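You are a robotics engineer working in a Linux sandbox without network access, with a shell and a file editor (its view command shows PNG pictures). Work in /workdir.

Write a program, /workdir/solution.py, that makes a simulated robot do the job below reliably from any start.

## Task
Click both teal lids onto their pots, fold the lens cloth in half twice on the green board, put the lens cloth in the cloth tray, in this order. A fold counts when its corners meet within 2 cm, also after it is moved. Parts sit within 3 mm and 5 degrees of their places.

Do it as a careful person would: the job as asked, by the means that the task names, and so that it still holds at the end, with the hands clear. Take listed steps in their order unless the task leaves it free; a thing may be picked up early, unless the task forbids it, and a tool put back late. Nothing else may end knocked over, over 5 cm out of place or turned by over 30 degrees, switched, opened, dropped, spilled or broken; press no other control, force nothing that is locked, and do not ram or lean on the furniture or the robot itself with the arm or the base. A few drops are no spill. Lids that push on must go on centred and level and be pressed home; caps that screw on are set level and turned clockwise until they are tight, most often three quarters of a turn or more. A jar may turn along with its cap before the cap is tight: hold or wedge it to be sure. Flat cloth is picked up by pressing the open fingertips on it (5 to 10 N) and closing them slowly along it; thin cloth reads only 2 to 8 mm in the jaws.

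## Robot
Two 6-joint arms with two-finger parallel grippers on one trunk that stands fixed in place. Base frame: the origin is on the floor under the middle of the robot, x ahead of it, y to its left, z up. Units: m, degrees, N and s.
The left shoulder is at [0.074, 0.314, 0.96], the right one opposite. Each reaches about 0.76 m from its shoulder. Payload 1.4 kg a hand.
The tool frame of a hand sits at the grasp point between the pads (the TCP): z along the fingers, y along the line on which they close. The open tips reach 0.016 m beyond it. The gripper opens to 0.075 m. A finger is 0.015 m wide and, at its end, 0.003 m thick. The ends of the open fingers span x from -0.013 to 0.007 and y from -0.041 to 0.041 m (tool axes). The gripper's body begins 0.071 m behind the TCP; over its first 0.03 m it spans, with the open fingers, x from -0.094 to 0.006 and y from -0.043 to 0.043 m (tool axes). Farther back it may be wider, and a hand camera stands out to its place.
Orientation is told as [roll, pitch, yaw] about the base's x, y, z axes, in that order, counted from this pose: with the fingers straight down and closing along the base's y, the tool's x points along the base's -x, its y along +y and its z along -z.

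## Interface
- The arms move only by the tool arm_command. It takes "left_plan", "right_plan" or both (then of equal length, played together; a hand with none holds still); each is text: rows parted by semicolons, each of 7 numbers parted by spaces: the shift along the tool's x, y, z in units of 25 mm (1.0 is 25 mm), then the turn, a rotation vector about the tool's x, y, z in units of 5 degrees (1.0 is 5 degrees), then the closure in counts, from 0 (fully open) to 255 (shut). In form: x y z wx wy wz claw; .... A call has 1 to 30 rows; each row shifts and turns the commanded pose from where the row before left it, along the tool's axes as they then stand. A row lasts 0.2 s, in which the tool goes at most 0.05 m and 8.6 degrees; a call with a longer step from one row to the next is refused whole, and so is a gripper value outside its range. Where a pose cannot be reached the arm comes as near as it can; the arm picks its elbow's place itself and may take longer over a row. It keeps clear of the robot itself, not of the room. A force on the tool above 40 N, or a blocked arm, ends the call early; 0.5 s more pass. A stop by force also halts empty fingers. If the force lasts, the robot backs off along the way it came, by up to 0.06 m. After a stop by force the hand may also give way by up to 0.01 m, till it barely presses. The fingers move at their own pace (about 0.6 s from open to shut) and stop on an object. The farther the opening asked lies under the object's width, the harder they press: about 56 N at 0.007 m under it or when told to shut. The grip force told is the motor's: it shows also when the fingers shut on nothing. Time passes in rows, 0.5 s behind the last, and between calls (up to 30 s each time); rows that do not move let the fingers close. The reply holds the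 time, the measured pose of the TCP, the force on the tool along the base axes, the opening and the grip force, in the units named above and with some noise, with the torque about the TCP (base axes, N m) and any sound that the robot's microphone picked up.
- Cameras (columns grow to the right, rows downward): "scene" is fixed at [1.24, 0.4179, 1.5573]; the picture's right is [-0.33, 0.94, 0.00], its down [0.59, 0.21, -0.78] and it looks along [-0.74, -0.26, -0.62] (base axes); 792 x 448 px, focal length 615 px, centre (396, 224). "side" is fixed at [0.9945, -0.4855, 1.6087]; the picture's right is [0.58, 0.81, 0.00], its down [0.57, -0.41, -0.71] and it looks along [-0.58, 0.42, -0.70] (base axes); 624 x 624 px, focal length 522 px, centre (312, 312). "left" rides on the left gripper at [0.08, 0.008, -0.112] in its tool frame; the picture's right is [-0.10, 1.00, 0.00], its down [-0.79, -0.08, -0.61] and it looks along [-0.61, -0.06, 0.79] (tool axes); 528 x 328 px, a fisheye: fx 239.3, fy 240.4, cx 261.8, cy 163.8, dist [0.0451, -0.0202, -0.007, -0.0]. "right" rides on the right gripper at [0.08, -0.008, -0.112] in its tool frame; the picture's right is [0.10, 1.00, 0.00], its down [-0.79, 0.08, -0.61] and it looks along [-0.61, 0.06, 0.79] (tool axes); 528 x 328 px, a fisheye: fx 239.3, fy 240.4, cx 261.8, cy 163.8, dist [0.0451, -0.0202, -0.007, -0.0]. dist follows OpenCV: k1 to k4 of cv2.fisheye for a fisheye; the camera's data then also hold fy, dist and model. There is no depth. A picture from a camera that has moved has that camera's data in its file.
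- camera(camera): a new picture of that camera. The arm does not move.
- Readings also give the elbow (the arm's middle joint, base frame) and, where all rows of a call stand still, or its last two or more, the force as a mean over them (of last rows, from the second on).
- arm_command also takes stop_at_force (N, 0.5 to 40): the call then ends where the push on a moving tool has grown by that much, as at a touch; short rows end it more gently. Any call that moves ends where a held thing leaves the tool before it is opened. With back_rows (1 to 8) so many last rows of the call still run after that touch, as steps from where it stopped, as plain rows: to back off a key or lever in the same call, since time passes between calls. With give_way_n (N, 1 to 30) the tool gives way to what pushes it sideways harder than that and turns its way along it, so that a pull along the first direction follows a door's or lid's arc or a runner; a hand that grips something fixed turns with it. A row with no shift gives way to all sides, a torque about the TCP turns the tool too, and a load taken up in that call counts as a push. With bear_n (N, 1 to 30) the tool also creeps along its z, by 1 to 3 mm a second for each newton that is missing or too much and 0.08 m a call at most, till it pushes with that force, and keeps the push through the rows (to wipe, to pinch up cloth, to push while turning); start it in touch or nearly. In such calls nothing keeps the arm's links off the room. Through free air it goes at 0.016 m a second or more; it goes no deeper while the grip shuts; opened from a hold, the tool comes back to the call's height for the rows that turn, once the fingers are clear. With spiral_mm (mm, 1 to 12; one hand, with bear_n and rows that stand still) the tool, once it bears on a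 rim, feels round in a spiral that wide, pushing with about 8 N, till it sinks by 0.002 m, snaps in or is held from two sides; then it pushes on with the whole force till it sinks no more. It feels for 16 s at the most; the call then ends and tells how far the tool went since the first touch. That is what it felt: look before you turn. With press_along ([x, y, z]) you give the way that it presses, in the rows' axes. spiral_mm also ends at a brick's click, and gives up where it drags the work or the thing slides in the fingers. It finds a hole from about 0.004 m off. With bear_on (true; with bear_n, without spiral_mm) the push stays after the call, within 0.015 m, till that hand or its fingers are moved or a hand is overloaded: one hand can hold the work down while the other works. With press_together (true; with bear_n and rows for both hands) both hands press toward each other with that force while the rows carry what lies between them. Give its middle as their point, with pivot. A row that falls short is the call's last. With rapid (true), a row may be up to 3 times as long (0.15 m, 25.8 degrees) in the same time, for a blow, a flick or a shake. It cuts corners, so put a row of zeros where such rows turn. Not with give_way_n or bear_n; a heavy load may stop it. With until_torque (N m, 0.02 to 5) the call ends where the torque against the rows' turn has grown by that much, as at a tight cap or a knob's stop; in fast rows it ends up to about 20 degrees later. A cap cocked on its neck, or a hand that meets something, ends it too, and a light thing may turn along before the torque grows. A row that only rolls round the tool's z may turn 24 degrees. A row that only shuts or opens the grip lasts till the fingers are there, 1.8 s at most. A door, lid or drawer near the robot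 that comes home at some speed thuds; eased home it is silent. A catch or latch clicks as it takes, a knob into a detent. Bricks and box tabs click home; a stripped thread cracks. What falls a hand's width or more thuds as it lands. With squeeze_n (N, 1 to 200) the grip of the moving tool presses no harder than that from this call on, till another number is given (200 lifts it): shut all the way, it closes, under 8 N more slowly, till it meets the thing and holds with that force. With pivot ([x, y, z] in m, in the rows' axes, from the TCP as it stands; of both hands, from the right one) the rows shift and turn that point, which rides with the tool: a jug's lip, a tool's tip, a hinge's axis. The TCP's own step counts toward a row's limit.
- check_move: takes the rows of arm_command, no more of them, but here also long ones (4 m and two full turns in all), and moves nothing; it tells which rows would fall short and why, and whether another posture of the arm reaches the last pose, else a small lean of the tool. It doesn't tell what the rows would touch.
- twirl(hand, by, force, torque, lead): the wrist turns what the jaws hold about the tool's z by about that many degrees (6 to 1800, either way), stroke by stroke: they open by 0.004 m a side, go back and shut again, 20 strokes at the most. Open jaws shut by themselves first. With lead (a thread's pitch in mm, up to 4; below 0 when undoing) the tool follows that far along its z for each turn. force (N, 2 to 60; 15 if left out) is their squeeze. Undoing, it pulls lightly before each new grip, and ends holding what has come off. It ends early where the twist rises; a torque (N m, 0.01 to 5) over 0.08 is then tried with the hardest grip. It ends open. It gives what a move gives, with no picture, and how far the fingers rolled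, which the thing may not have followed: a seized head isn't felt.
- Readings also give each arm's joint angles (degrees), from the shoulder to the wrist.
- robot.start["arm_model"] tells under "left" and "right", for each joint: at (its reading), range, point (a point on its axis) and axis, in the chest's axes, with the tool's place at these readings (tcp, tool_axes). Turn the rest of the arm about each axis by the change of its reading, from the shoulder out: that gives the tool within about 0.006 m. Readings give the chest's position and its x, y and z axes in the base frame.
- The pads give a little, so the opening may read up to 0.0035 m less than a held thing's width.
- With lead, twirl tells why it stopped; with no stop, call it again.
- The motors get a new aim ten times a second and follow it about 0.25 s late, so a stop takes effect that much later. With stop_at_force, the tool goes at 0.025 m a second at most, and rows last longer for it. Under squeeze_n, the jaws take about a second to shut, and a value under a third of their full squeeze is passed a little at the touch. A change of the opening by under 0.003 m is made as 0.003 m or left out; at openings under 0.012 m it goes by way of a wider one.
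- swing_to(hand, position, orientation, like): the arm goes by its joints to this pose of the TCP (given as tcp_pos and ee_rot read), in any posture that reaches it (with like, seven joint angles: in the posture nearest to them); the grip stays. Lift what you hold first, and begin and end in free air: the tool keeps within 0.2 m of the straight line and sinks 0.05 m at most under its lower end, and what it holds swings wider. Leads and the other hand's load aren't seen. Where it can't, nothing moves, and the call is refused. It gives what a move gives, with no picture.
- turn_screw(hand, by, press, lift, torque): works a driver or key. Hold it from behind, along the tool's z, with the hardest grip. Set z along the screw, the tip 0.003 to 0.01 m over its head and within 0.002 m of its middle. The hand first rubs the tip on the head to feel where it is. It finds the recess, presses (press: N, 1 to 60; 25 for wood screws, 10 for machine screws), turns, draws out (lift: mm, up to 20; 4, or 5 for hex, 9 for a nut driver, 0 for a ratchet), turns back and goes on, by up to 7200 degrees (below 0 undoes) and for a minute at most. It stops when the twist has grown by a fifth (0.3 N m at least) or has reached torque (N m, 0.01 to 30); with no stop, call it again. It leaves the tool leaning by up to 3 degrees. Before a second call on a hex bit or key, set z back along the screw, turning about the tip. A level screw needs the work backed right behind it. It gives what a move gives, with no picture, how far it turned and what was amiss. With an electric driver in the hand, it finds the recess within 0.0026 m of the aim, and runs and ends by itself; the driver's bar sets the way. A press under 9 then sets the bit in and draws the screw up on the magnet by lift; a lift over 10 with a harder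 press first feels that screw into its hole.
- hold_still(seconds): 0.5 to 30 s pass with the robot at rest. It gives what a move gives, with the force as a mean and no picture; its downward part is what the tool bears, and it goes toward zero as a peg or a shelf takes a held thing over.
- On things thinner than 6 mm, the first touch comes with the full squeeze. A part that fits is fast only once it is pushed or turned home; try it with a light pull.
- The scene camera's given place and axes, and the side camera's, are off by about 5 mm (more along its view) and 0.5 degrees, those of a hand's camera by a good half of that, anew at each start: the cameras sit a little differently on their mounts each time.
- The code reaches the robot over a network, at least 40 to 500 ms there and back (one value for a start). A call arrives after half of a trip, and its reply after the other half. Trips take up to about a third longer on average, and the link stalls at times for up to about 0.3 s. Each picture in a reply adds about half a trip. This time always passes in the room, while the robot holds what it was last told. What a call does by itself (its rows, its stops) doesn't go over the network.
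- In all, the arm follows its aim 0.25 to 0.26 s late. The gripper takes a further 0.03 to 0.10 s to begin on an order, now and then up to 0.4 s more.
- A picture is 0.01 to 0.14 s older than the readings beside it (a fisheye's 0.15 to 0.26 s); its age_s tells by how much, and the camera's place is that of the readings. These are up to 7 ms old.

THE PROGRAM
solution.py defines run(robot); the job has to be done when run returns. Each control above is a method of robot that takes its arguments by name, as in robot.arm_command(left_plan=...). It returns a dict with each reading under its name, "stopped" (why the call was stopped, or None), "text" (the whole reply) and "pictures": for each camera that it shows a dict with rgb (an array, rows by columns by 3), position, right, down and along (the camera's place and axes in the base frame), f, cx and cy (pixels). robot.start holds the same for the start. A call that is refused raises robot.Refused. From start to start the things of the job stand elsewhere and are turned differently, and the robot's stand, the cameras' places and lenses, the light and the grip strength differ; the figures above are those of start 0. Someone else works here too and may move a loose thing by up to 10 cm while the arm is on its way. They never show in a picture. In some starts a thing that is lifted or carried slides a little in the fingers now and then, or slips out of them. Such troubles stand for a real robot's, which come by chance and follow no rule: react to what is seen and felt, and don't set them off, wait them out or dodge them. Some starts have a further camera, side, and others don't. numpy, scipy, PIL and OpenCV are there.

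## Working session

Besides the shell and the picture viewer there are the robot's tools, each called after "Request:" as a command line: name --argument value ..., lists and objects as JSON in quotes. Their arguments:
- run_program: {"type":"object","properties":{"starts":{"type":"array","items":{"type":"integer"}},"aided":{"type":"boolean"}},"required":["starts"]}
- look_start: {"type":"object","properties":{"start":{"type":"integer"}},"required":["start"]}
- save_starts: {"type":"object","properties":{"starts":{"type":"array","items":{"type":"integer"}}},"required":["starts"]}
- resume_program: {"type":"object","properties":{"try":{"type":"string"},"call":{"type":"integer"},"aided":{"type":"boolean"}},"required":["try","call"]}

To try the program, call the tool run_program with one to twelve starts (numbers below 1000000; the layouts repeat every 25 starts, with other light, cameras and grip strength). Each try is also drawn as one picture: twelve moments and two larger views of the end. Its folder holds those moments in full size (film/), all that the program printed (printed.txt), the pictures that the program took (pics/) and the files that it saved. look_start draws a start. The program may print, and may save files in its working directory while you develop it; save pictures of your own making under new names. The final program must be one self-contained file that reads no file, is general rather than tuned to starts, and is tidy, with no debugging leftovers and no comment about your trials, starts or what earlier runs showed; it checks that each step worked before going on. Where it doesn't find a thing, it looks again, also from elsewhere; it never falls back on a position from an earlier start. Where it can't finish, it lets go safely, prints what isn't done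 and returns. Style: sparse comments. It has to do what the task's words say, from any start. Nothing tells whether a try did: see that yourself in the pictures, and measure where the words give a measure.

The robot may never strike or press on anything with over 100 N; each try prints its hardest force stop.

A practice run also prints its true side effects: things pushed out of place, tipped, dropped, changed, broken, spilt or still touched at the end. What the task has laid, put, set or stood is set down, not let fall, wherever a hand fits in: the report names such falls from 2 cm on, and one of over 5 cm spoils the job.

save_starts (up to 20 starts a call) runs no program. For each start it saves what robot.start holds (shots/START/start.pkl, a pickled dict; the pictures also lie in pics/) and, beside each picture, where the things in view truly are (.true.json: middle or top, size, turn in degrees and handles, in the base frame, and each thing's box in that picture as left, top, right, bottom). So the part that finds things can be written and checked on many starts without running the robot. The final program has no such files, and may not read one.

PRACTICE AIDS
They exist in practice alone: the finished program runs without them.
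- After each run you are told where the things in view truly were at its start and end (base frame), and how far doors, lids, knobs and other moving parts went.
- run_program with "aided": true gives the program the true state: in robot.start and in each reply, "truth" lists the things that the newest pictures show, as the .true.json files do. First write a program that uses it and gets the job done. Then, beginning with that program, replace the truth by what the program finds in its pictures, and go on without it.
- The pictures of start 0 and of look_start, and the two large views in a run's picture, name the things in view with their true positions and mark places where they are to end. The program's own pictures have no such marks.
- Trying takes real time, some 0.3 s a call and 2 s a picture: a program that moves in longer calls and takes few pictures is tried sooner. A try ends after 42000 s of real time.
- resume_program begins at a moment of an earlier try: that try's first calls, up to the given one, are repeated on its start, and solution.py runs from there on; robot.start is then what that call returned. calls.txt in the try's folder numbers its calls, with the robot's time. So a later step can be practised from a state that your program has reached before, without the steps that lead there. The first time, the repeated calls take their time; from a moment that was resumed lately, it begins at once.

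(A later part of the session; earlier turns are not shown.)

View /workdir/dev/s1.png

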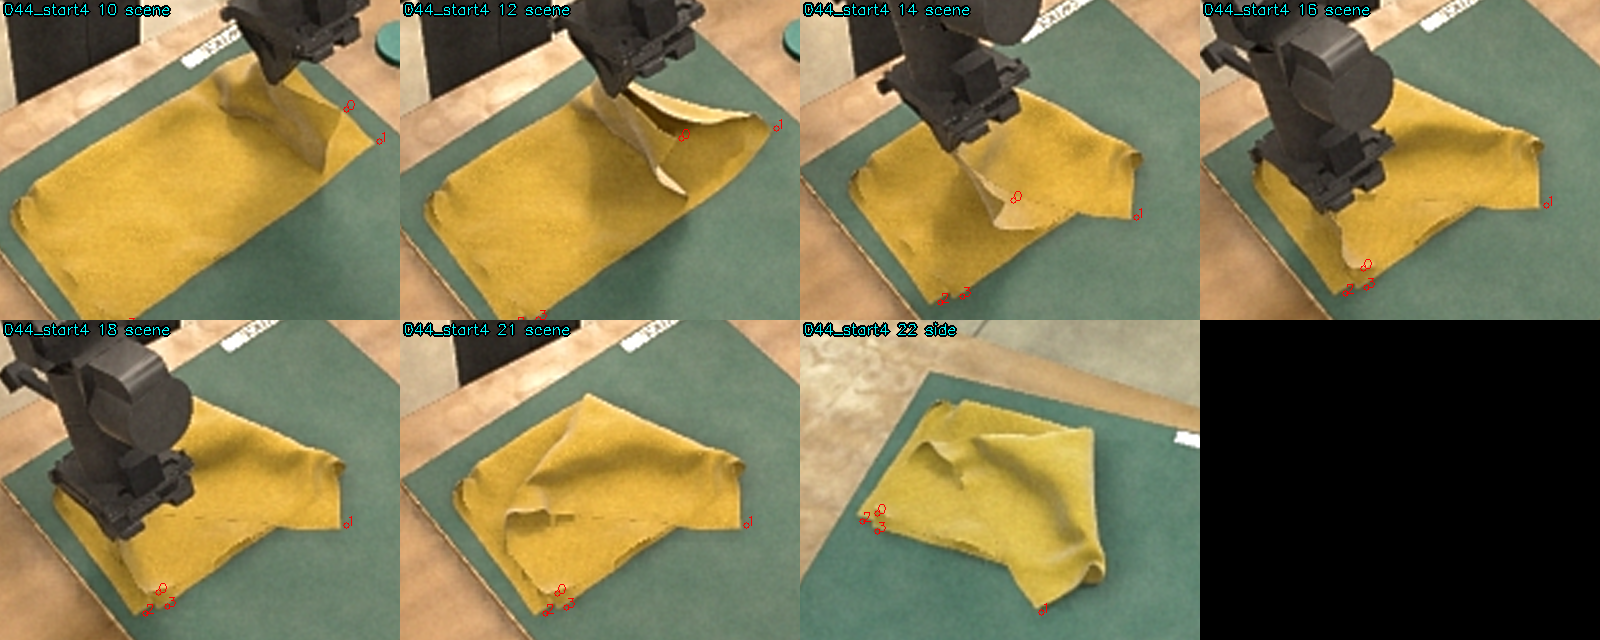

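```bash
cd /workdir/dev; wc -l src/*.py; cat src/a_geo.py src/b_robot.py
```

```text
  325 src/a_geo.py
  247 src/b_robot.py
   81 src/base0.py
  347 src/c_lids.py
   28 src/cam0.py
   95 src/d_see.py
   60 src/dbg.py
   10 src/e_a.py
    7 src/e_b.py
   10 src/e_c.py
   17 src/e_cal.py
    9 src/e_cal2.py
   15 src/e_d.py
    5 src/e_d2.py
    5 src/e_l.py
   19 src/e_l2.py
    2 src/e_p.py
  104 src/e_p0.py
   32 src/e_q.py
    7 src/e_s.py
  230 src/f_cloth.py
  181 src/f_old.py
   47 src/x_util.py
 1883 total
"""Click both lids onto their pots, spread and fold the lens cloth twice, and lay it in its tray."""
import cv2
import numpy as np
from scipy import ndimage
from scipy.optimize import least_squares
from scipy.spatial.transform import Rotation

HANDS = ("left", "right")
OTHER = {"left": "right", "right": "left"}

# Sizes of the bench and of the things on it, in metres.
TABLE_Z = 0.750
BOARD_Z = 0.762
BOARD_HALF = np.array([0.17, 0.18])

# The arm's geometry; the fingertips are given in the tool frame.
BASE = {"left": np.array([0.06, 0.3, 0.96]), "right": np.array([0.06, -0.3, 0.96])}
SHOULDER, UPPER_ARM, FOREARM, WRIST, ELBOW_ZERO = 0.02, 0.264, 0.2522, 0.074, 13.77
TOOL = np.array([0.044, 0.0, 0.1667])
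TIP = np.array([-0.003, 0.0, 0.016])
FULL_WIDTH = 0.075
STIFFNESS = np.array([80, 80, 80, 10, 10, 10])  # N m a radian

UP = np.array([0.0, 0.0, 1.0])
DOWN = np.diag([-1.0, 1.0, -1.0])


class Trouble(Exception):
    """A step could not be done."""


# ---------------------------------------------------------------- geometry

def vec(*values):
    return np.array(values, float)


def norm(v):
    return np.linalg.norm(v, axis=-1)


def unit(v):
    v = np.asarray(v, float)
    return v / (norm(v)[..., None] + 1e-12)


def at(xy, z):
    return vec(xy[0], xy[1], z)


def across(v):
    return vec(-v[1], v[0])


def bearing(v):
    return np.degrees(np.arctan2(v[1], v[0]))


def toward(degrees):
    return vec(np.cos(np.radians(degrees)), np.sin(np.radians(degrees)))


def wrap(degrees, period=360):
    return (degrees + period / 2) % period - period / 2


def rot_exp(v):
    return Rotation.from_rotvec(v).as_matrix()


def rot_log(R):
    return Rotation.from_matrix(R).as_rotvec()


def rot_x(degrees):
    c, s = toward(degrees)
    return np.array([[1, 0, 0], [0, c, -s], [0, s, c]])


def rot_y(degrees):
    c, s = toward(degrees)
    return np.array([[c, 0, s], [0, 1, 0], [-s, 0, c]])


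def rot_z(degrees):
    c, s = toward(degrees)
    return np.array([[c, -s, 0], [s, c, 0], [0, 0, 1]])


def nearest_rotation(M):
    u, _, v = np.linalg.svd(np.asarray(M, float))
    return u @ v


def aim(yaw, tilt=0.0):
    """Tool axes with level jaws, the fingers leaning by tilt from straight down toward yaw."""
    return rot_z(yaw) @ rot_y(-tilt) @ DOWN


def heading(hand, p):
    return bearing(np.asarray(p)[:2] - BASE[hand][:2])


def forward(hand, q):
    """TCP pose for the joints (heading, shoulder, elbow, pitch, side, roll), and the links' ends."""
    joints = [vec(SHOULDER, 0, 0)]
    for length, angle in ((UPPER_ARM, q[1]), (FOREARM, q[1] + q[2] - ELBOW_ZERO), (WRIST, q[1] + q[2] + q[3])):
        c, s = toward(angle)
        joints.append(joints[-1] + length * vec(s, 0, c))
    turn = rot_z(q[0])
    joints = BASE[hand] + np.array(joints) @ turn.T
    R = turn @ rot_y(q[1] + q[2] + q[3] - 180) @ rot_x(q[4]) @ rot_z(-q[5]) @ DOWN
    return joints[-1] + R @ TOOL, R, joints


def inverse(hand, p, R):
    """Joints for a TCP pose, and how much farther the arm could stretch."""
    w = p - R @ TOOL - BASE[hand]
    turn = np.arctan2(w[1], w[0])
    out, side = vec(np.cos(turn), np.sin(turn), 0), vec(-np.sin(turn), np.cos(turn), 0)
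    pitch = np.arctan2(R[:, 2] @ out, R[2, 2]) % (2 * np.pi)
    lean = np.arcsin(np.clip(R[:, 2] @ side, -1, 1))
    r, u = w @ out - SHOULDER - WRIST * np.sin(pitch), w[2] - WRIST * np.cos(pitch)
    span = np.hypot(r, u)
    bend = np.arccos(np.clip((span ** 2 - UPPER_ARM ** 2 - FOREARM ** 2) / (2 * UPPER_ARM * FOREARM), -1, 1))
    shoulder = np.arctan2(r, u) - np.arctan2(FOREARM * np.sin(bend), UPPER_ARM + FOREARM * np.cos(bend))
    axis = UP * np.sin(pitch) - out * np.cos(pitch)
    roll = np.arctan2(R[:, 1] @ axis, -R[:, 0] @ axis)
    q = np.degrees([turn, shoulder, bend, pitch - shoulder - bend, lean, roll])
    return q + vec(0, 0, ELBOW_ZERO, -ELBOW_ZERO, 0, 0), UPPER_ARM + FOREARM - span


def leeway(hand, p, R):
    """Least distance from a limit of the arm, in degrees or millimetres; below 0 is out of reach."""
    q, slack = inverse(hand, p, R)
    return min(slack * 1000 - 7, 112 - q[1], 168 - q[2], 84 - abs(q[3]), 82 - abs(q[4]), 110 - abs(q[5]))


def with_tip_at(p, R):
    return p - R @ TIP, R


def pushing(hand, p, R, force):
    """The pose to ask of the soft joints so that fingertips resting in this pose push with that force."""
    if not np.any(force):
        return p, R
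    q = inverse(hand, p, R)[0]
    tips = np.array([P + Q @ TIP for P, Q, _ in (forward(hand, q + d) for d in 0.01 * np.eye(7, 6))])
    levers = (tips[:6] - tips[6]) / np.radians(0.01)
    return forward(hand, q + np.degrees(levers @ force / STIFFNESS))[:2]


def between(a, b, t):
    return a[0] + (b[0] - a[0]) * t, a[1] @ rot_exp(rot_log(a[1].T @ b[1]) * t)


def rows_needed(a, b, step, turn):
    angle = np.degrees(norm(rot_log(a[1].T @ b[1])))
    return max(1, int(np.ceil(max(norm(b[0] - a[0]) / step, angle / turn))))


class ArmModel:
    """Maps what the motors read to where the hand and its camera truly are."""

    # Joint offsets (degrees), sag (degrees a metre of lever), camera shift (mm), camera turn (degrees).
    USUAL = vec(0, 0, 0, 0, 0, 0, 1.8, 1.5, 2.2, 0, 0, 0, 0, 0, 0)
    SPREAD = vec(1.5, 1.5, 2, 3, 3, 4, 1, 1, 1, 2.5, 2.5, 2.5, 0.25, 0.25, 0.25)

    def __init__(self, hand, start):
        self.hand = hand
        self.errors = self.USUAL.copy()
        model, picture = start["arm_model"][hand], View(start["pictures"][hand])
        p, R = np.add(model["tcp"], start["chest position"]), nearest_rotation(np.transpose(model["tool_axes"]))
        self.mount = R.T @ (picture.p - p), R.T @ picture.R

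    def joint_errors(self, q):
        p, R, joints = forward(self.hand, q)
        out = toward(q[0])
        shoulder, elbow, wrist, load = (x[:2] @ out for x in (*joints[:3], p - 0.1 * R[:, 2]))
        levers = vec((elbow + load) / 2 - shoulder, load - elbow, load - wrist)
        return self.errors[:6] + np.r_[0, self.errors[6:9] * levers, 0, 0]

    def true(self, p, R):
        q = inverse(self.hand, p, R)[0]
        return forward(self.hand, q + self.joint_errors(q))[:2]

    def read(self, p, R):
        q = inverse(self.hand, p, R)[0]
        return forward(self.hand, q - self.joint_errors(q))[:2]

    def camera_mount(self):
        return self.mount[0] + self.errors[9:12] / 1000, rot_exp(np.radians(self.errors[12:])) @ self.mount[1]

    def true_tool(self, camera_p, camera_R):
        R = camera_R @ self.mount[1].T
        return self.true(camera_p - R @ self.mount[0], R)

    def true_camera(self, camera_p, camera_R):
        p, R = self.true_tool(camera_p, camera_R)
        shift, turn = self.camera_mount()
        return p + R @ shift, R @ turn


# ---------------------------------------------------------------- pictures

class View:
    """A picture with its camera."""

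    def __init__(self, picture):
        self.rgb = np.ascontiguousarray(picture["rgb"])
        self.height, self.width = self.rgb.shape[:2]
        self.p = np.array(picture["position"], float)
        self.R = nearest_rotation(np.transpose([picture["right"], picture["down"], picture["along"]]))
        self.told = self.p, self.R
        self.focal = vec(picture["f"], picture.get("fy", picture["f"]))
        self.centre = vec(picture["cx"], picture["cy"]) - 0.5
        self.fisheye = picture.get("model") == "fisheye"
        self.dist = np.array(picture.get("dist", np.zeros(4)), float)
        self.tool = None

    def bend(self, angle):
        q, k = angle * angle, self.dist
        return angle * (1 + q * (k[0] + q * (k[1] + q * (k[2] + q * k[3]))))

    def pixel(self, points):
        X = (np.asarray(points, float) - self.p) @ self.R
        if not self.fisheye:
            return X[..., :2] / np.maximum(X[..., 2:], 1e-3) * self.focal + self.centre
        r = norm(X[..., :2]) + 1e-12
        scale = self.bend(np.minimum(np.arctan2(r, X[..., 2]), 1.45)) / r
        return X[..., :2] * scale[..., None] * self.focal + self.centre

    def own_rays(self, pixels):
        m = (np.asarray(pixels, float) - self.centre) / self.focal
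        if not self.fisheye:
            return unit(np.concatenate([m, np.ones_like(m[..., :1])], -1))
        r = np.minimum(norm(m), 1.35) + 1e-12
        angle = r
        for _ in range(8):
            angle = angle + r - self.bend(angle)
        return np.concatenate([unit(m) * np.sin(angle)[..., None], np.cos(angle)[..., None]], -1)

    def rays(self, pixels):
        return self.own_rays(pixels) @ self.R.T

    def on_level(self, pixels, z):
        d = self.rays(pixels)
        return self.p + d * ((z - self.p[2]) / np.minimum(d[..., 2], -1e-3))[..., None]

    def inside(self, pixels, border=2):
        ok = np.all((pixels >= border) & (pixels <= vec(self.width, self.height) - 1 - border), -1)
        return ok & (norm((pixels - self.centre) / self.focal) < 1.08) if self.fisheye else ok

    def sample(self, image, pixels):
        pixels = np.asarray(pixels)
        return ndimage.map_coordinates(image, [pixels[..., 1], pixels[..., 0]], order=1, mode="nearest")

    def smooth(self, sigma=0.7):
        return cv2.GaussianBlur(self.rgb.astype(np.float32), (0, 0), sigma)


def hues(image):
    """Log ratios of green to red and of blue to green."""
    logs = np.log(np.asarray(image, np.float32) + 6)
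    return logs[..., 1] - logs[..., 0], logs[..., 2] - logs[..., 1]


class Plan:
    """A level grid on which pictures are redrawn as seen from straight above."""

    def __init__(self, low, high, cell):
        self.low, self.cell = np.asarray(low, float), cell
        self.shape = tuple(np.ceil((np.asarray(high) - self.low) / cell).astype(int)[::-1])
        self.xy = self.place(np.indices(self.shape)[::-1].transpose(1, 2, 0))

    def place(self, cells):
        return self.low + np.asarray(cells) * self.cell

    def index(self, xy):
        return (np.asarray(xy) - self.low) / self.cell

    def draw(self, view, image, z):
        pixels = view.pixel(np.dstack([self.xy, np.zeros(self.shape) + z])).astype(np.float32)
        return cv2.remap(image, pixels, None, cv2.INTER_LINEAR), view.inside(pixels)


def blobs(mask, least):
    """Connected parts of a mask with at least so many cells, the largest first."""
    count, labels, stats, _ = cv2.connectedComponentsWithStats(mask.astype(np.uint8))
    order = sorted(range(1, count), key=lambda k: -stats[k, 4])
    return [labels == k for k in order if stats[k, 4] >= least]


def outline(mask):
    return max(cv2.findContours(mask.astype(np.uint8), cv2.RETR_EXTERNAL, cv2.CHAIN_APPROX_NONE)[0], key=len)[:, 0]


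def disc(radius):
    return cv2.getStructuringElement(cv2.MORPH_ELLIPSE, (2 * radius + 1, 2 * radius + 1))


def opened(mask, radius):
    return cv2.morphologyEx(mask.astype(np.uint8), cv2.MORPH_OPEN, disc(radius)) > 0


def closed(mask, radius):
    return cv2.morphologyEx(mask.astype(np.uint8), cv2.MORPH_CLOSE, disc(radius)) > 0


def edge_points(view, mask, level, reach=4):
    """Sub-pixel outline of a mask where level falls, with the colours inside and outside of it."""
    points = outline(mask).astype(float)
    along = unit(np.roll(points, -4, 0) - np.roll(points, 4, 0))
    outward = np.c_[-along[:, 1], along[:, 0]]
    steps = np.arange(-reach, reach + 0.01, 0.25)
    profile = view.sample(level, points[:, None] + steps[:, None] * outward[:, None])
    middle = (profile[:, :4].mean(1) + profile[:, -4:].mean(1)) / 2
    i, n = np.maximum((profile < middle[:, None]).argmax(1), 1), np.arange(len(points))
    part = np.clip((profile[n, i - 1] - middle) / (profile[n, i - 1] - profile[n, i] + 1e-9), 0, 1)
    points = points + outward * (steps[i - 1] + 0.25 * part)[:, None]
    image = view.smooth()
    inner, outer = (np.stack([view.sample(image[..., k], points + s * reach * outward) for k in range(3)], -1)
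                    for s in (-1, 1))
    keep = view.inside(points, reach)
    return points[keep], inner[keep], outer[keep]


# ---------------------------------------------------------------- the robot

class Arms:
    """Moves the hands through true poses and takes pictures with corrected cameras."""

    def __init__(self, robot):
        self.robot = robot
        self.reply = robot.start
        self.models = {hand: ArmModel(hand, robot.start) for hand in HANDS}
        self.fixed = [name for name in robot.start["pictures"] if name not in HANDS]
        self.fixed_poses = {}
        self.asked = {hand: self.reading(hand) for hand in HANDS}
        self.opening = {hand: FULL_WIDTH if self.width(hand) > 0.07 else 0.0 for hand in HANDS}
        self.push = {hand: np.zeros(3) for hand in HANDS}
        self.heard = ""

    def reading(self, hand):
        turn = Rotation.from_euler("xyz", self.reply[hand + "_ee_rot"], degrees=True).as_matrix()
        return np.array(self.reply[hand + "_tcp_pos"], float), turn @ DOWN

    def pose(self, hand):
        return self.models[hand].true(*self.reading(hand))

    def aimed(self, hand):
        return self.models[hand].true(*self.asked[hand])

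    def tip(self, hand):
        p, R = self.pose(hand)
        return p + R @ TIP

    def width(self, hand):
        return self.reply[hand + "_width"]

    def force(self, hand):
        return np.array(self.reply.get(hand + "_mean force", self.reply[hand + "_force"]), float)

    def correct(self, name, view):
        if name in HANDS:
            view.tool = self.models[name].true_tool(*view.told)
            view.p, view.R = self.models[name].true_camera(*view.told)
        elif name in self.fixed_poses:
            view.p, view.R = self.fixed_poses[name]
        return view

    def look(self, name):
        return self.correct(name, View(self.robot.camera(camera=name)["pictures"][name]))

    def send(self, rows, **options):
        plans = {hand + "_plan": ";".join(
            " ".join(f"{v:.4f}" for v in np.r_[shift / 0.025, np.degrees(turn) / 5])
            + f" {round(255 * (1 - opening / FULL_WIDTH))}" for shift, turn, opening in steps)
            for hand, steps in rows.items()}
        self.reply = self.robot.arm_command(**plans, **options)
        self.heard += str(self.reply.get("heard", ""))
        for hand, steps in rows.items():
            self.opening[hand] = steps[-1][2]
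            if self.reply["stopped"] or "bear_n" in options:
                self.asked[hand], self.push[hand] = self.reading(hand), np.zeros(3)
        return self.reply["stopped"]

    def follow(self, paths, **options):
        """Play lists of (position, axes, opening), one row each; returns why it stopped, if it did."""
        now, steps = {hand: self.asked[hand] for hand in paths}, []
        for row in zip(*paths.values()):
            ends = {hand: self.models[hand].read(*goal[:2]) for hand, goal in zip(paths, row)}
            count = max(rows_needed(now[hand], ends[hand], 0.049, 8.4) for hand in paths)
            steps += [{hand: (*between(now[hand], ends[hand], i / count), goal[2]) for hand, goal in zip(paths, row)}
                      for i in range(1, count + 1)]
            now = ends
        now = dict(self.asked)
        for first in range(0, len(steps), 30):
            rows = {hand: [] for hand in paths}
            for step in steps[first:first + 30]:
                for hand, (P, Q, opening) in step.items():
                    p, R = now[hand]
                    rows[hand].append((R.T @ (P - p), rot_log(R.T @ Q), opening))
                    now[hand] = P, Q
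            stopped = self.send(rows, **options)
            if stopped:
                print('  STOP', self.robot.n, stopped[:90], [self.width(h) for h in paths])  # DEBUG
                break
        for hand in paths:
            # The commanded pose is not told, so its estimate is drawn toward the readings.
            off = norm(now[hand][0] - self.reading(hand)[0]) + 1e-6
            trust = 1.0 if stopped or "bear_n" in options else max(0.25, 1 - 0.003 / off)
            self.asked[hand] = between(now[hand], self.reading(hand), trust)
        return stopped

    def move(self, goals, step=0.04, turn=7.5, rest=0, **options):
        """Straight legs through goals, which hold for each hand a list of (position, axes[, opening])."""
        paths = {hand: [] for hand in goals}
        now = {hand: (*self.aimed(hand), self.opening[hand]) for hand in goals}
        for leg in zip(*goals.values()):
            count = max(rows_needed(now[hand], goal, step, turn) for hand, goal in zip(goals, leg))
            for hand, goal in zip(goals, leg):
                opening = goal[2] if len(goal) > 2 else now[hand][2]
                paths[hand] += [(*between(now[hand], goal, i / count), opening) for i in range(1, count + 1)]
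                now[hand] = (goal[0], goal[1], opening)
        return self.follow({hand: path + path[-1:] * rest for hand, path in paths.items()}, **options)

    def go(self, hand, *goals, **options):
        return self.move({hand: goals}, **options)

    def settle(self, goals, within=0.001, tries=3):
        """Make up for what the soft joints leave the hands short of their poses."""
        for _ in range(tries):
            rows = {}
            for hand, goal in goals.items():
                (p, R), (P, Q) = self.reading(hand), self.models[hand].read(*goal[:2])
                shift, turn = R.T @ (P - p), rot_log(R.T @ Q)
                if within < norm(shift) < 0.03:
                    rows[hand] = [(0.85 * shift, 0.6 * turn.clip(-0.05, 0.05), self.opening[hand])]
            if not rows or self.send(rows):
                break
        for hand in goals:
            self.asked[hand] = self.reading(hand)

    def grip(self, openings, rows=1, **options):
        """Change the openings evenly over so many rows, with the arms still."""
        still = np.zeros(3)
        return self.send({hand: [(still, still, w) for w in np.linspace(self.opening[hand], width, rows + 1)[1:]]
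                          for hand, width in openings.items()}, **options)

    def press(self, forces, pace=1.5, rest=1):
        """Change the force with which fingertips push on what they touch, by pace newtons a row."""
        forces = {hand: np.zeros(3) + force for hand, force in forces.items()}
        count = min(28, 1 + int(max(norm(force - self.push[hand]) for hand, force in forces.items()) / pace))
        rows = {}
        for hand, force in forces.items():
            ramp = list(np.linspace(self.push[hand], force, count + 1)) + [force] * rest
            poses = [pushing(hand, *self.asked[hand], f) for f in ramp]
            rows[hand] = [(R.T @ (P - p), rot_log(R.T @ Q), self.opening[hand])
                          for (p, R), (P, Q) in zip(poses, poses[1:])]
            self.push[hand] = force
        return self.send(rows)

    def swing(self, goals, rest=0):
        """Go to poses along straight lines in the joints, which keeps within their ranges."""
        joints = {hand: (inverse(hand, *self.aimed(hand))[0], inverse(hand, *goal[:2])[0])
                  for hand, goal in goals.items()}

        def sweep(count):
            return {hand: [forward(hand, a + (b - a) * t)[:2] for t in np.linspace(0, 1, count + 1)]
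                    for hand, (a, b) in joints.items()}

        paths = sweep(max(rows_needed(a, b, 0.045 / 8, 7.8 / 8)
                          for path in sweep(8).values() for a, b in zip(path, path[1:])))
        openings = {hand: goal[2] if len(goal) > 2 else self.opening[hand] for hand, goal in goals.items()}
        return self.follow({hand: [(*pose, openings[hand]) for pose in path[1:] + path[-1:] * rest]
                            for hand, path in paths.items()})

    def park(self, *hands):
        """Draw hands back beside the trunk, out of the cameras' way."""
        self.swing({hand: forward(hand, vec(25 if hand == "left" else -25, -22, 118, 58, 0, 0))[:2] for hand in hands})


# ---------------------------------------------------------------- the board and calibration

BENCH = Plan((0.2, -0.8), (0.9, 0.85), 0.003)


class Board:
    half = BOARD_HALF

    def __init__(self, centre, yaw):
        self.centre, self.yaw = np.asarray(centre, float), yaw

    def local(self, xy):
        return (np.asarray(xy)[..., :2] - self.centre) @ rot_z(self.yaw)[:2, :2]

    def place(self, local):
        return self.centre + np.asarray(local) @ rot_z(self.yaw)[:2, :2].T

    def beyond(self, xy):
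        return (np.abs(self.local(xy)) - self.half).max(-1)

    def height(self, xy):
        return np.where(self.beyond(xy) < 0, BOARD_Z, TABLE_Z)

    def misfit(self, p, rays):
        """Angles by which rays from p miss the board's edge."""
        steep = np.maximum(-rays[:, 2], 0.05)
        reach = (p[2] - BOARD_Z) / steep
        return self.beyond(p + rays * reach[:, None]) / reach * np.sqrt(steep)


def rough_board(view):
    image, seen = BENCH.draw(view, view.smooth(), BOARD_Z)
    for part in blobs(opened((hues(image)[0] > 0.09) & seen, 4), 0.06 / BENCH.cell ** 2):
        centre, size, angle = cv2.minAreaRect(outline(part))
        if np.all(np.abs(np.array(size) * BENCH.cell - 0.35) < 0.06):
            return Board(BENCH.place(centre), wrap(angle, 90))
    return None


def board_edge(view, board):
    """Rays, in the camera's axes, to where the board's green top meets the wood."""
    image = view.smooth()
    grid = np.indices(image.shape[:2])[::-1].transpose(1, 2, 0)
    near = board.beyond(view.on_level(grid, BOARD_Z)) < 0.08
    parts = blobs(opened((hues(image)[0] > 0.08) & near, 1), 500)
    if not parts:
        return np.zeros((0, 3))
    points, inner, outer = edge_points(view, parts[0], image[..., 1] - image[..., 0])
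    return view.own_rays(points[(hues(inner)[0] > 0.1) & (hues(outer)[0] < -0.09)][::3])


def calibrate(arms, board):
    """Fit the arms' and cameras' errors, and the board's place, to pictures of the board's edge."""
    postures = ((8, 25, 80, 62, -16, -55), (4, 12, 105, 35, -12, -65), (0, 40, 62, 62, 0, 0),
                (-4, 22, 96, 35, 5, 68), (-12, 8, 95, 54, 21, 50), (0, 16, 88, 62, -4, 0))
    shots = []
    for hand in ("right", "left"):
        mirror = vec(1, 1, 1, 1, 1, 1) if hand == "right" else vec(-1, 1, 1, 1, -1, -1)
        for posture in postures:
            q = mirror * posture + vec(heading(hand, board.centre), 0, 0, 0, 0, 0)
            arms.swing({hand: forward(hand, q)[:2]}, rest=2)
            shots.append((hand, arms.look(hand)))
        arms.park(hand)
    fixed = [(name, arms.look(name)) for name in arms.fixed]
    edges = [board_edge(view, board) for _, view in shots + fixed]

    def unpack(x):
        for k, hand in enumerate(HANDS):
            arms.models[hand].errors = ArmModel.USUAL + ArmModel.SPREAD * x[3 + 15 * k:18 + 15 * k]
        for k, (name, view) in enumerate(fixed):
            shift, turn = x[33 + 6 * k:39 + 6 * k].reshape(2, 3)
            arms.fixed_poses[name] = (view.told[0] + view.told[1] @ (shift * vec(0.005, 0.005, 0.01)),
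                                      rot_exp(np.radians(0.5 * turn)) @ view.told[1])
        return Board(board.centre + 0.02 * x[:2], board.yaw + 3 * x[2])

    def misfits(x):
        fitted = unpack(x)
        views = [arms.correct(name, view) for name, view in shots + fixed]
        return [fitted.misfit(view.p, rays @ view.R.T) * view.focal[0] for view, rays in zip(views, edges)]

    def cost(x, scale):
        pixels = np.concatenate(misfits(x))
        return np.r_[0.35 * np.sign(pixels) * scale * np.sqrt(np.log1p((pixels / scale) ** 2)), x]

    x = np.zeros(33 + 6 * len(fixed))
    for scale in (12, 3, 1.2):
        x = least_squares(cost, x, args=(scale,), max_nfev=12, ftol=1e-3).x
    good = [len(m) > 30 and np.mean(np.abs(m) < 3) > 0.6 for m in misfits(x)]
    return unpack(x), all(sum(g for g, (name, _) in zip(good, shots) if name == hand) >= 5 for hand in HANDS)
```

```bash
cd /workdir/dev; cat src/d_see.py src/f_cloth.py
```

```text
# ---------------------------------------------------------------- seeing the cloth

SIDE = 0.32
TOP = Plan((0.2, -0.76), (0.86, 0.76), 0.002)


def cloth_map(view, board):
    """Cells of TOP that a picture shows as cloth, and those that it shows as bare board or wood."""
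    beyond = board.beyond(TOP.xy)
    image, seen = TOP.draw(view, view.smooth(0.6), board.height(TOP.xy) + 0.002)
    r, g, b = image.transpose(2, 0, 1)
    tint = np.dstack([r - (g + b) / 2, 0.866 * (g - b)]) / (image.max(-1) + 8)[..., None]
    hue, strength = np.degrees(np.arctan2(tint[..., 1], tint[..., 0])), norm(tint)
    warm = seen & (hue > 20) & (hue < 66) & (strength > 0.2)

    def usual(cells, otherwise):
        return np.median(tint[cells], 0) if cells.sum() > 200 else otherwise

    def off(colour, palest, deepest):
        share = np.clip(tint @ colour / (colour @ colour), palest, deepest)
        return norm(tint - share[..., None] * colour)

    wood = usual(warm & (beyond > 0.01) & (strength < np.quantile(strength[warm], 0.97)) & (
        np.abs(board.local(TOP.xy)[..., 0]) < 0.3), 0.38 * toward(36))
    yellow = usual(opened(warm & (hue > bearing(wood) + 4) & (strength > norm(wood) + 0.1), 2),
                   0.58 * toward(bearing(wood) + 11))
    from_cloth, from_wood = off(yellow, 0.55, 1.4), off(wood, 0.1, 1.7)
    on_board = (hue > 20) & (hue < 72) & (strength > 0.17)
    cloth = seen & np.where(beyond < -0.005, on_board, (from_cloth < from_wood) & (from_cloth < 0.09))
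    green = (hue > 80) & (strength > 0.1) & (beyond < 0.005) & (g > 40)
    return cloth, seen & ~cloth & (green | (from_wood < 0.06) & (r > 60) & (strength > 0.12) & (beyond > -0.005))


class Shape:
    """The cloth's outline from above; what any picture shows as bare is left out."""

    def __init__(self, maps):
        cloth, bare = (np.any(parts, 0) for parts in zip(*maps))
        parts = blobs(opened(ndimage.binary_fill_holes(closed(opened(cloth & ~bare, 1), 2)), 2), 0.004 / TOP.cell ** 2)
        if not parts:
            raise Trouble("the cloth could not be found")
        self.mask = parts[0]
        self.area = self.mask.sum() * TOP.cell ** 2
        self.middle = TOP.xy[self.mask].mean(0)
        points = ndimage.gaussian_filter1d(TOP.place(outline(self.mask)), 1.2, axis=0, mode="wrap")[::-1]
        run = np.r_[0, np.cumsum(norm(np.diff(points, axis=0)))]
        self.rim = np.c_[tuple(np.interp(np.arange(0, run[-1], TOP.cell), run, points[:, k]) for k in (0, 1))]
    def along(self, index, length):
        return self.rim[int(round(index + length / TOP.cell)) % len(self.rim)]

    def tips(self):
        ahead, behind = (unit(np.roll(self.rim, k, 0) - self.rim) for k in (-12, 12))
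        convex = ahead[:, 0] * behind[:, 1] > ahead[:, 1] * behind[:, 0]
        sharp = np.where(convex, (ahead * behind).sum(1), -1)
        peaks = (sharp == ndimage.maximum_filter1d(sharp, 21, mode="wrap")) & (sharp > -0.7)
        return [Tip(self.rim, i) for i in np.flatnonzero(peaks)]


def fit_line(points):
    """A point of the line through these points, and its direction from the first to the last."""
    middle = points.mean(0)
    way = np.linalg.svd(points - middle, full_matrices=False)[2][0]
    return middle, way * np.sign(way @ (points[-1] - points[0]))


def meeting(a, b):
    return a[0] + a[1] * ((b[0] - a[0]) @ across(b[1])) / (a[1] @ across(b[1]) + 1e-9)


class Tip:
    """A point of the outline, with the ways its two edges leave it and how far they run straight."""

    def __init__(self, rim, index):
        self.index = index
        sides = [rim[(index + sense * np.arange(len(rim) // 2)) % len(rim)] for sense in (1, -1)]
        lines = [fit_line(side[4:20]) for side in sides]
        self.ways = [line[1] for line in lines]
        self.angle = np.degrees(np.arccos(np.clip(self.ways[0] @ self.ways[1], -1, 1)))
        self.inward = unit(self.ways[0] + self.ways[1])
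        self.place = meeting(*lines) if norm(meeting(*lines) - rim[index]) < 0.01 else rim[index]
        self.runs = [TOP.cell * next((k for k in range(8, len(side)) if np.abs(
            (side[3:k] - side[3]) @ across(unit(side[k] - side[3]))).max() > 0.003 + k * TOP.cell / 40), len(side))
            for side in sides]


class Box(Board):
    """The least rectangle about an outline, with its yaw near the board's."""

    def __init__(self, points, yaw):
        angle = cv2.minAreaRect((points * 1000).astype(np.float32))[2]
        super().__init__((0, 0), yaw + wrap(angle - yaw, 90))
        low, high = self.local(points).min(0), self.local(points).max(0)
        self.centre, self.half = self.place((low + high) / 2), (high - low) / 2


# ---------------------------------------------------------------- handling the cloth

def leaning(hand, p, yaw, tilt=0.0):
    """Pose with the fingertips at p and about that yaw and tilt, leaning outward no more than reach asks."""
    out = heading(hand, p)
    R = aim(np.clip(wrap(yaw - out), -100, 100), tilt)
    poses = [with_tip_at(p, rot_z(out) @ rot_y(-lean) @ R) for lean in np.r_[0:100:2.5, 0:-40:-2.5]]
    return max(poses, key=lambda pose: min(leeway(hand, *pose), 4))


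def touching(p, R):
    """Pose in which the lowest edge of the fingers' ends lies at p."""
    return p - R @ (TIP + vec(min(0.01, -R[2, 0] * 0.07), 0, 0)), R


def level_grip(hand, xy, ridges, turn=0.0, least_tilt=0.0):
    """Place, yaw and tilt for level jaws that pinch up a ridge along one of these bearings and can then turn."""
    out = heading(hand, xy)
    yaws = np.add.outer(ridges, np.arange(-180, 180, 7.5))
    costs = (np.abs(wrap(yaws - np.c_[ridges], 180)) + np.maximum(np.abs(wrap(yaws + turn - out)) - 90, 0)
             + np.abs(wrap(yaws - out)) / 20)
    for yaw in yaws.ravel()[np.argsort(costs.ravel())]:
        for tilt in np.arange(least_tilt, 41, 2.5):
            if all(leeway(hand, *touching(at(xy, z), aim(yaw, tilt))) > 1 for z in (TABLE_Z, BOARD_Z + 0.03)):
                return xy, wrap(yaw), tilt
    raise Slip("the cloth is out of reach")


class Slip(Trouble):
    """The cloth is not held or does not lie as meant; another try may do better."""


class Cloth:
    """Pinches, carries and lays the cloth. A hand's pull is the bearing along which the cloth leaves it."""

    def __init__(self, arms, board):
        self.arms, self.board = arms, board
        self.held = {}  # For each hand that holds: its yaw less its pull, and the tilt that it keeps.
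        self.shape = None

    def see(self):
        self.shape = Shape([cloth_map(self.arms.look(name), self.board) for name in self.arms.fixed])
        return self.shape

    def see_closely(self, hand="left"):
        arms = self.arms
        arms.swing({hand: overhead(arms, hand, at(self.see().middle, BOARD_Z), 0.3)}, rest=2)
        snap(arms, hand)  # DEBUG
        arms.park(hand)
        return self.shape

    def was_moved(self):
        bare = cloth_map(self.arms.look("scene"), self.board)[1] & (self.board.beyond(TOP.xy) < -0.005)
        return (bare & (cv2.erode(self.shape.mask.astype(np.uint8), disc(4)) > 0)).sum() > 80

    def spot(self, x, y, height):
        return at(self.board.place((x, y)), BOARD_Z + height)

    def holds(self, hand):
        return self.arms.width(hand) > 0.0005

    def check(self, stopped=None):
        if stopped or not all(self.holds(hand) for hand in self.held):
            raise Slip(stopped or "the cloth is not in the fingers")

    def pinch(self, grips, pulls, width=0.04, force=7, keep_tilt=False):
        """grips hold for each hand the place, yaw and tilt of its jaws."""
        arms = self.arms

        def above(rise):
            return {hand: touching(at(xy, self.board.height(xy) + rise), aim(yaw, tilt))
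                    for hand, (xy, yaw, tilt) in grips.items()}

        self.check(arms.swing({hand: (*leaning(hand, at(xy, BOARD_Z + 0.09), yaw, tilt), width)
                               for hand, (xy, yaw, tilt) in grips.items()}))
        self.check(arms.move({hand: [pose] for hand, pose in above(0.02).items()}, step=0.03, rest=1))
        if self.was_moved():
            raise Slip("the cloth was moved")
        arms.settle(above(0.016), 0.0015, 2)
        arms.move({hand: [pose] for hand, pose in above(0.003).items()}, step=0.008)
        for _ in range(4):
            arms.press({hand: -force * UP for hand in grips}, pace=2)
            if not arms.grip({hand: 0.0 for hand in grips}, 5, squeeze_n=200):
                break
            print('  closing stopped', [arms.width(h) for h in grips])  # DEBUG
            arms.opening.update({hand: arms.width(hand) for hand in grips})
        for h in grips if VERBOSE else (): print(f'  [{arms.robot.n}] pinch', h, 'yaw', round(grips[h][1]), 'tilt', grips[h][2], 'off', mm(arms.pose(h)[0] - above(0)[h][0]), 'w', arms.width(h))  # DEBUG
        arms.press({hand: 0 for hand in grips}, pace=4, rest=0)
        self.held.update({hand: (yaw - pulls[hand], tilt * keep_tilt) for hand, (_, yaw, tilt) in grips.items()})
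        self.check(arms.move({hand: [pose] for hand, pose in above(0.025).items()}, step=0.012, rest=1))

    def pull(self, hand):
        return bearing(self.arms.aimed(hand)[1][:, 1]) - 90 - self.held[hand][0]

    def pose(self, hand, p, pull):
        twist, tilt = self.held[hand]
        return leaning(hand, p, pull + twist, tilt)

    def carry(self, paths, step=0.03, rest=0):
        """paths hold for each hand a list of the fingertips' places and pulls."""
        self.check(self.arms.move({hand: [self.pose(hand, *point) for point in path] for hand, path in paths.items()},
                                  step=step, rest=rest))

    def taut(self, path, span):
        """Paths that keep both hands span apart; path lists their middle and the bearing from right to left."""
        return {hand: [(p + sense * at(toward(way), 0) * span / 2, way + 90 + 90 * sense) for p, way in path]
                for hand, sense in (("left", 1), ("right", -1))}

    def let_go(self, *hands, back=(0, 0), width=0.03):
        """Open, draw the fingers back and up out of the cloth, and park."""
        arms = self.arms
        arms.grip({hand: width for hand in hands}, 3)
        arms.move({hand: [self.pose(hand, arms.tip(hand) + at(back, rise), self.pull(hand)) for rise in (0.015, 0.08)]
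                   for hand in hands}, step=0.025)
        for hand in hands:
            del self.held[hand]
        arms.park(*hands)

    def line(self):
        """The hands' middle, the bearing from the right to the left one, and their distance."""
        left, right = self.arms.tip("left"), self.arms.tip("right")
        return (left + right) / 2, bearing(left - right), norm(left - right)

    def lay(self, length, end, stretch=0.008):
        """Lift the cloth taut between the hands and trail it toward the robot, so that they end at that depth."""
        (middle, way, span), yaw = self.line(), self.board.yaw + 90
        height = length + 0.03
        far = min(end + 1.3 * height, 0.17)
        self.carry(self.taut([(middle + 0.25 * length * UP, way), (middle + 0.75 * length * UP, way + 0.3 * wrap(yaw - way)),
                              (self.spot((far + end) / 2, 0, height + 0.01), yaw), (self.spot(far, 0, height), yaw)],
                             span + stretch), rest=3)
        self.carry(self.taut([(self.spot(far + (end - far) * t, 0, height + (0.01 - height) * t), yaw)
                              for t in (0.25, 0.5, 0.75, 1)], span + stretch), rest=1)

    # ------------------------------------------------------------ spreading

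    def pinch_corner(self, hand, tip, pull, later):
        """A ridge along one of its edges leaves a corner smooth."""
        grip = level_grip(hand, tip.place + 0.035 * tip.inward, [bearing(way) for way in tip.ways], later - pull)
        self.pinch({hand: grip}, {hand: pull})

    def pinch_edge(self, shape):
        """The right hand takes an edge a little way from a corner, so that the cloth will hang askew."""
        tip = min(shape.tips(), key=lambda tip: norm(tip.place) + max(abs(tip.angle - 90) - 12, 0) / 100)
        side = int(np.argmax(tip.runs))
        sense, length = 1 - 2 * side, np.clip(tip.runs[side] - 0.01, 0.08, 0.1)
        way = unit(shape.along(tip.index, sense * length) - tip.place)
        pull = bearing(way) + sense * 50
        if VERBOSE: print('  corner', mm(tip.place), round(tip.angle), mm(tip.runs), 'side', side, 'pull', round(pull))  # DEBUG
        grip = level_grip("right", tip.place + length * way + 0.027 * sense * across(way), [pull], 90 - pull)
        self.pinch({"right": grip}, {"right": pull})

    def trail(self):
        """Hang the cloth from the right hand and draw it over the board; returns the corner that trails."""
        arms, depth, way = self.arms, -0.08, self.board.yaw + 90
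        for _ in range(3):
            here, pull, start = arms.tip("right"), self.pull("right"), self.spot(depth, 0.13, 0.41)
            self.carry({"right": [(at(here + (start - here) * t, z), pull)
                                  for t, z in ((0, 0.88), (0.15, 1.05), (0.4, 1.17))]})
            self.check(arms.swing({"right": self.pose("right", start, way)}, rest=3))
            self.carry({"right": [(self.spot(depth, y, z), way) for y, z in (
                (0.13, 0.37), (0.08, 0.33), (-0.02, 0.27), (-0.1, 0.19), (-0.18, 0.11), (-0.26, 0.04))]}, rest=1)
            hand = arms.tip("right")[:2]
            tip = max(self.see().tips(), key=lambda tip: (tip.place - hand) @ toward(way))
            note(self, 'trail')  # DEBUG
            x = self.board.local(tip.place)[0]
            if VERBOSE: print('  tail', mm(tip.place), round(tip.angle), mm(tip.runs), 'from hand', mm(norm(tip.place - hand)), 'x', mm(x))  # DEBUG
            if x > -0.16 and norm(tip.place - BASE["left"][:2]) < 0.62:
                return tip
            depth = np.clip(depth - 0.7 * (x + 0.08), -0.15, 0)
        raise Slip("no corner came within reach")

    def spread(self):
        self.pinch_edge(self.see())
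        tip = self.trail()
        self.pinch_corner("left", tip, bearing(self.arms.tip("right")[:2] - tip.place), -90)
        self.lay(0.24, -0.17, 0.012)
        self.let_go("right")
        hand = self.arms.tip("left")[:2]
        tip = max(self.see().tips(), key=lambda tip: self.board.local(tip.place)[0])
        note(self, 'triangle')  # DEBUG
        if VERBOSE: print('  apex', mm(tip.place), round(tip.angle), mm(tip.runs), 'from hand', mm(norm(tip.place - hand)))  # DEBUG
        self.pinch_corner("right", tip, bearing(hand - tip.place), 90)
        self.lay(0.29, -0.18)
        self.let_go(*HANDS)
        note(self, 'flat')  # DEBUG

    # ------------------------------------------------------------ folding

    def far_corners(self, shape):
        """The far left and far right corners."""
        tips = shape.tips()
        return [max(tips, key=lambda tip: self.board.local(tip.place) @ (1, sense)) for sense in (1, -1)]

    def halve(self):
        """Hang the flat cloth from the middles of its sides and lay it down doubled."""
        shape, middles = self.see(), {}
        for hand, tip, sense in zip(HANDS, self.far_corners(shape), (1, -1)):
            rim = [shape.along(tip.index, sense * length) for length in np.arange(0.1, 0.3, TOP.cell)]
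            middles[hand] = min(rim, key=lambda p: abs(norm(p - tip.place) - SIDE / 2 + 0.002))
            print('  far corner', mm(tip.place), round(tip.angle), mm(tip.runs), end=' ')  # DEBUG
        way = unit(middles["left"] - middles["right"])
        print('across', mm(norm(middles["left"] - middles["right"])))  # DEBUG
        line = bearing(way)
        self.pinch({hand: level_grip(hand, middles[hand] - sense * 0.016 * way, [line], self.board.yaw + 90 - line)
                    for hand, sense in (("left", 1), ("right", -1))}, {"left": line + 180, "right": line}, 0.045)
        self.lay(0.14, -0.13)
        self.let_go(*HANDS, back=-0.04 * toward(self.board.yaw), width=0.018)
        note(self, 'half')  # DEBUG

    def quarter(self, box):
        """Hang the doubled cloth from the middles of its long edges and lay it down toward the left."""
        out, way = toward(box.yaw), toward(box.yaw + 90)
        # The pinched edge stands stiff, so that the crease forms ahead of the fingers.
        self.pinch({"left": (box.place((0.008 - box.half[0], -0.031)), box.yaw - 45, 38),
                    "right": (box.place((box.half[0] - 0.012, -0.027)), box.yaw + 88, 38)},
                   {"left": box.yaw, "right": box.yaw + 180}, 0.052, 12, keep_tilt=True)
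        middle, line, span = self.line()
        self.held = {hand: (twist + box.yaw - line - 180, tilt) for hand, (twist, tilt) in self.held.items()}
        end = np.clip(0.02 - self.board.centre[1], -0.02, 0.12) - self.board.local(middle)[1]

        def along(path):
            return self.taut([(at(middle[:2] + y * way, BOARD_Z + z), line) for y, z in path], span + 0.01)

        self.carry(along([(0, 0.1), (-0.02, 0.21), (end - 0.24, 0.2)]), rest=3)
        self.carry(along([(end - 0.24 * (1 - t), 0.2 - 0.188 * t) for t in (0.25, 0.5, 0.75, 1)]), rest=1)
        self.let_go(*HANDS)
        note(self, 'quarter')  # DEBUG
```

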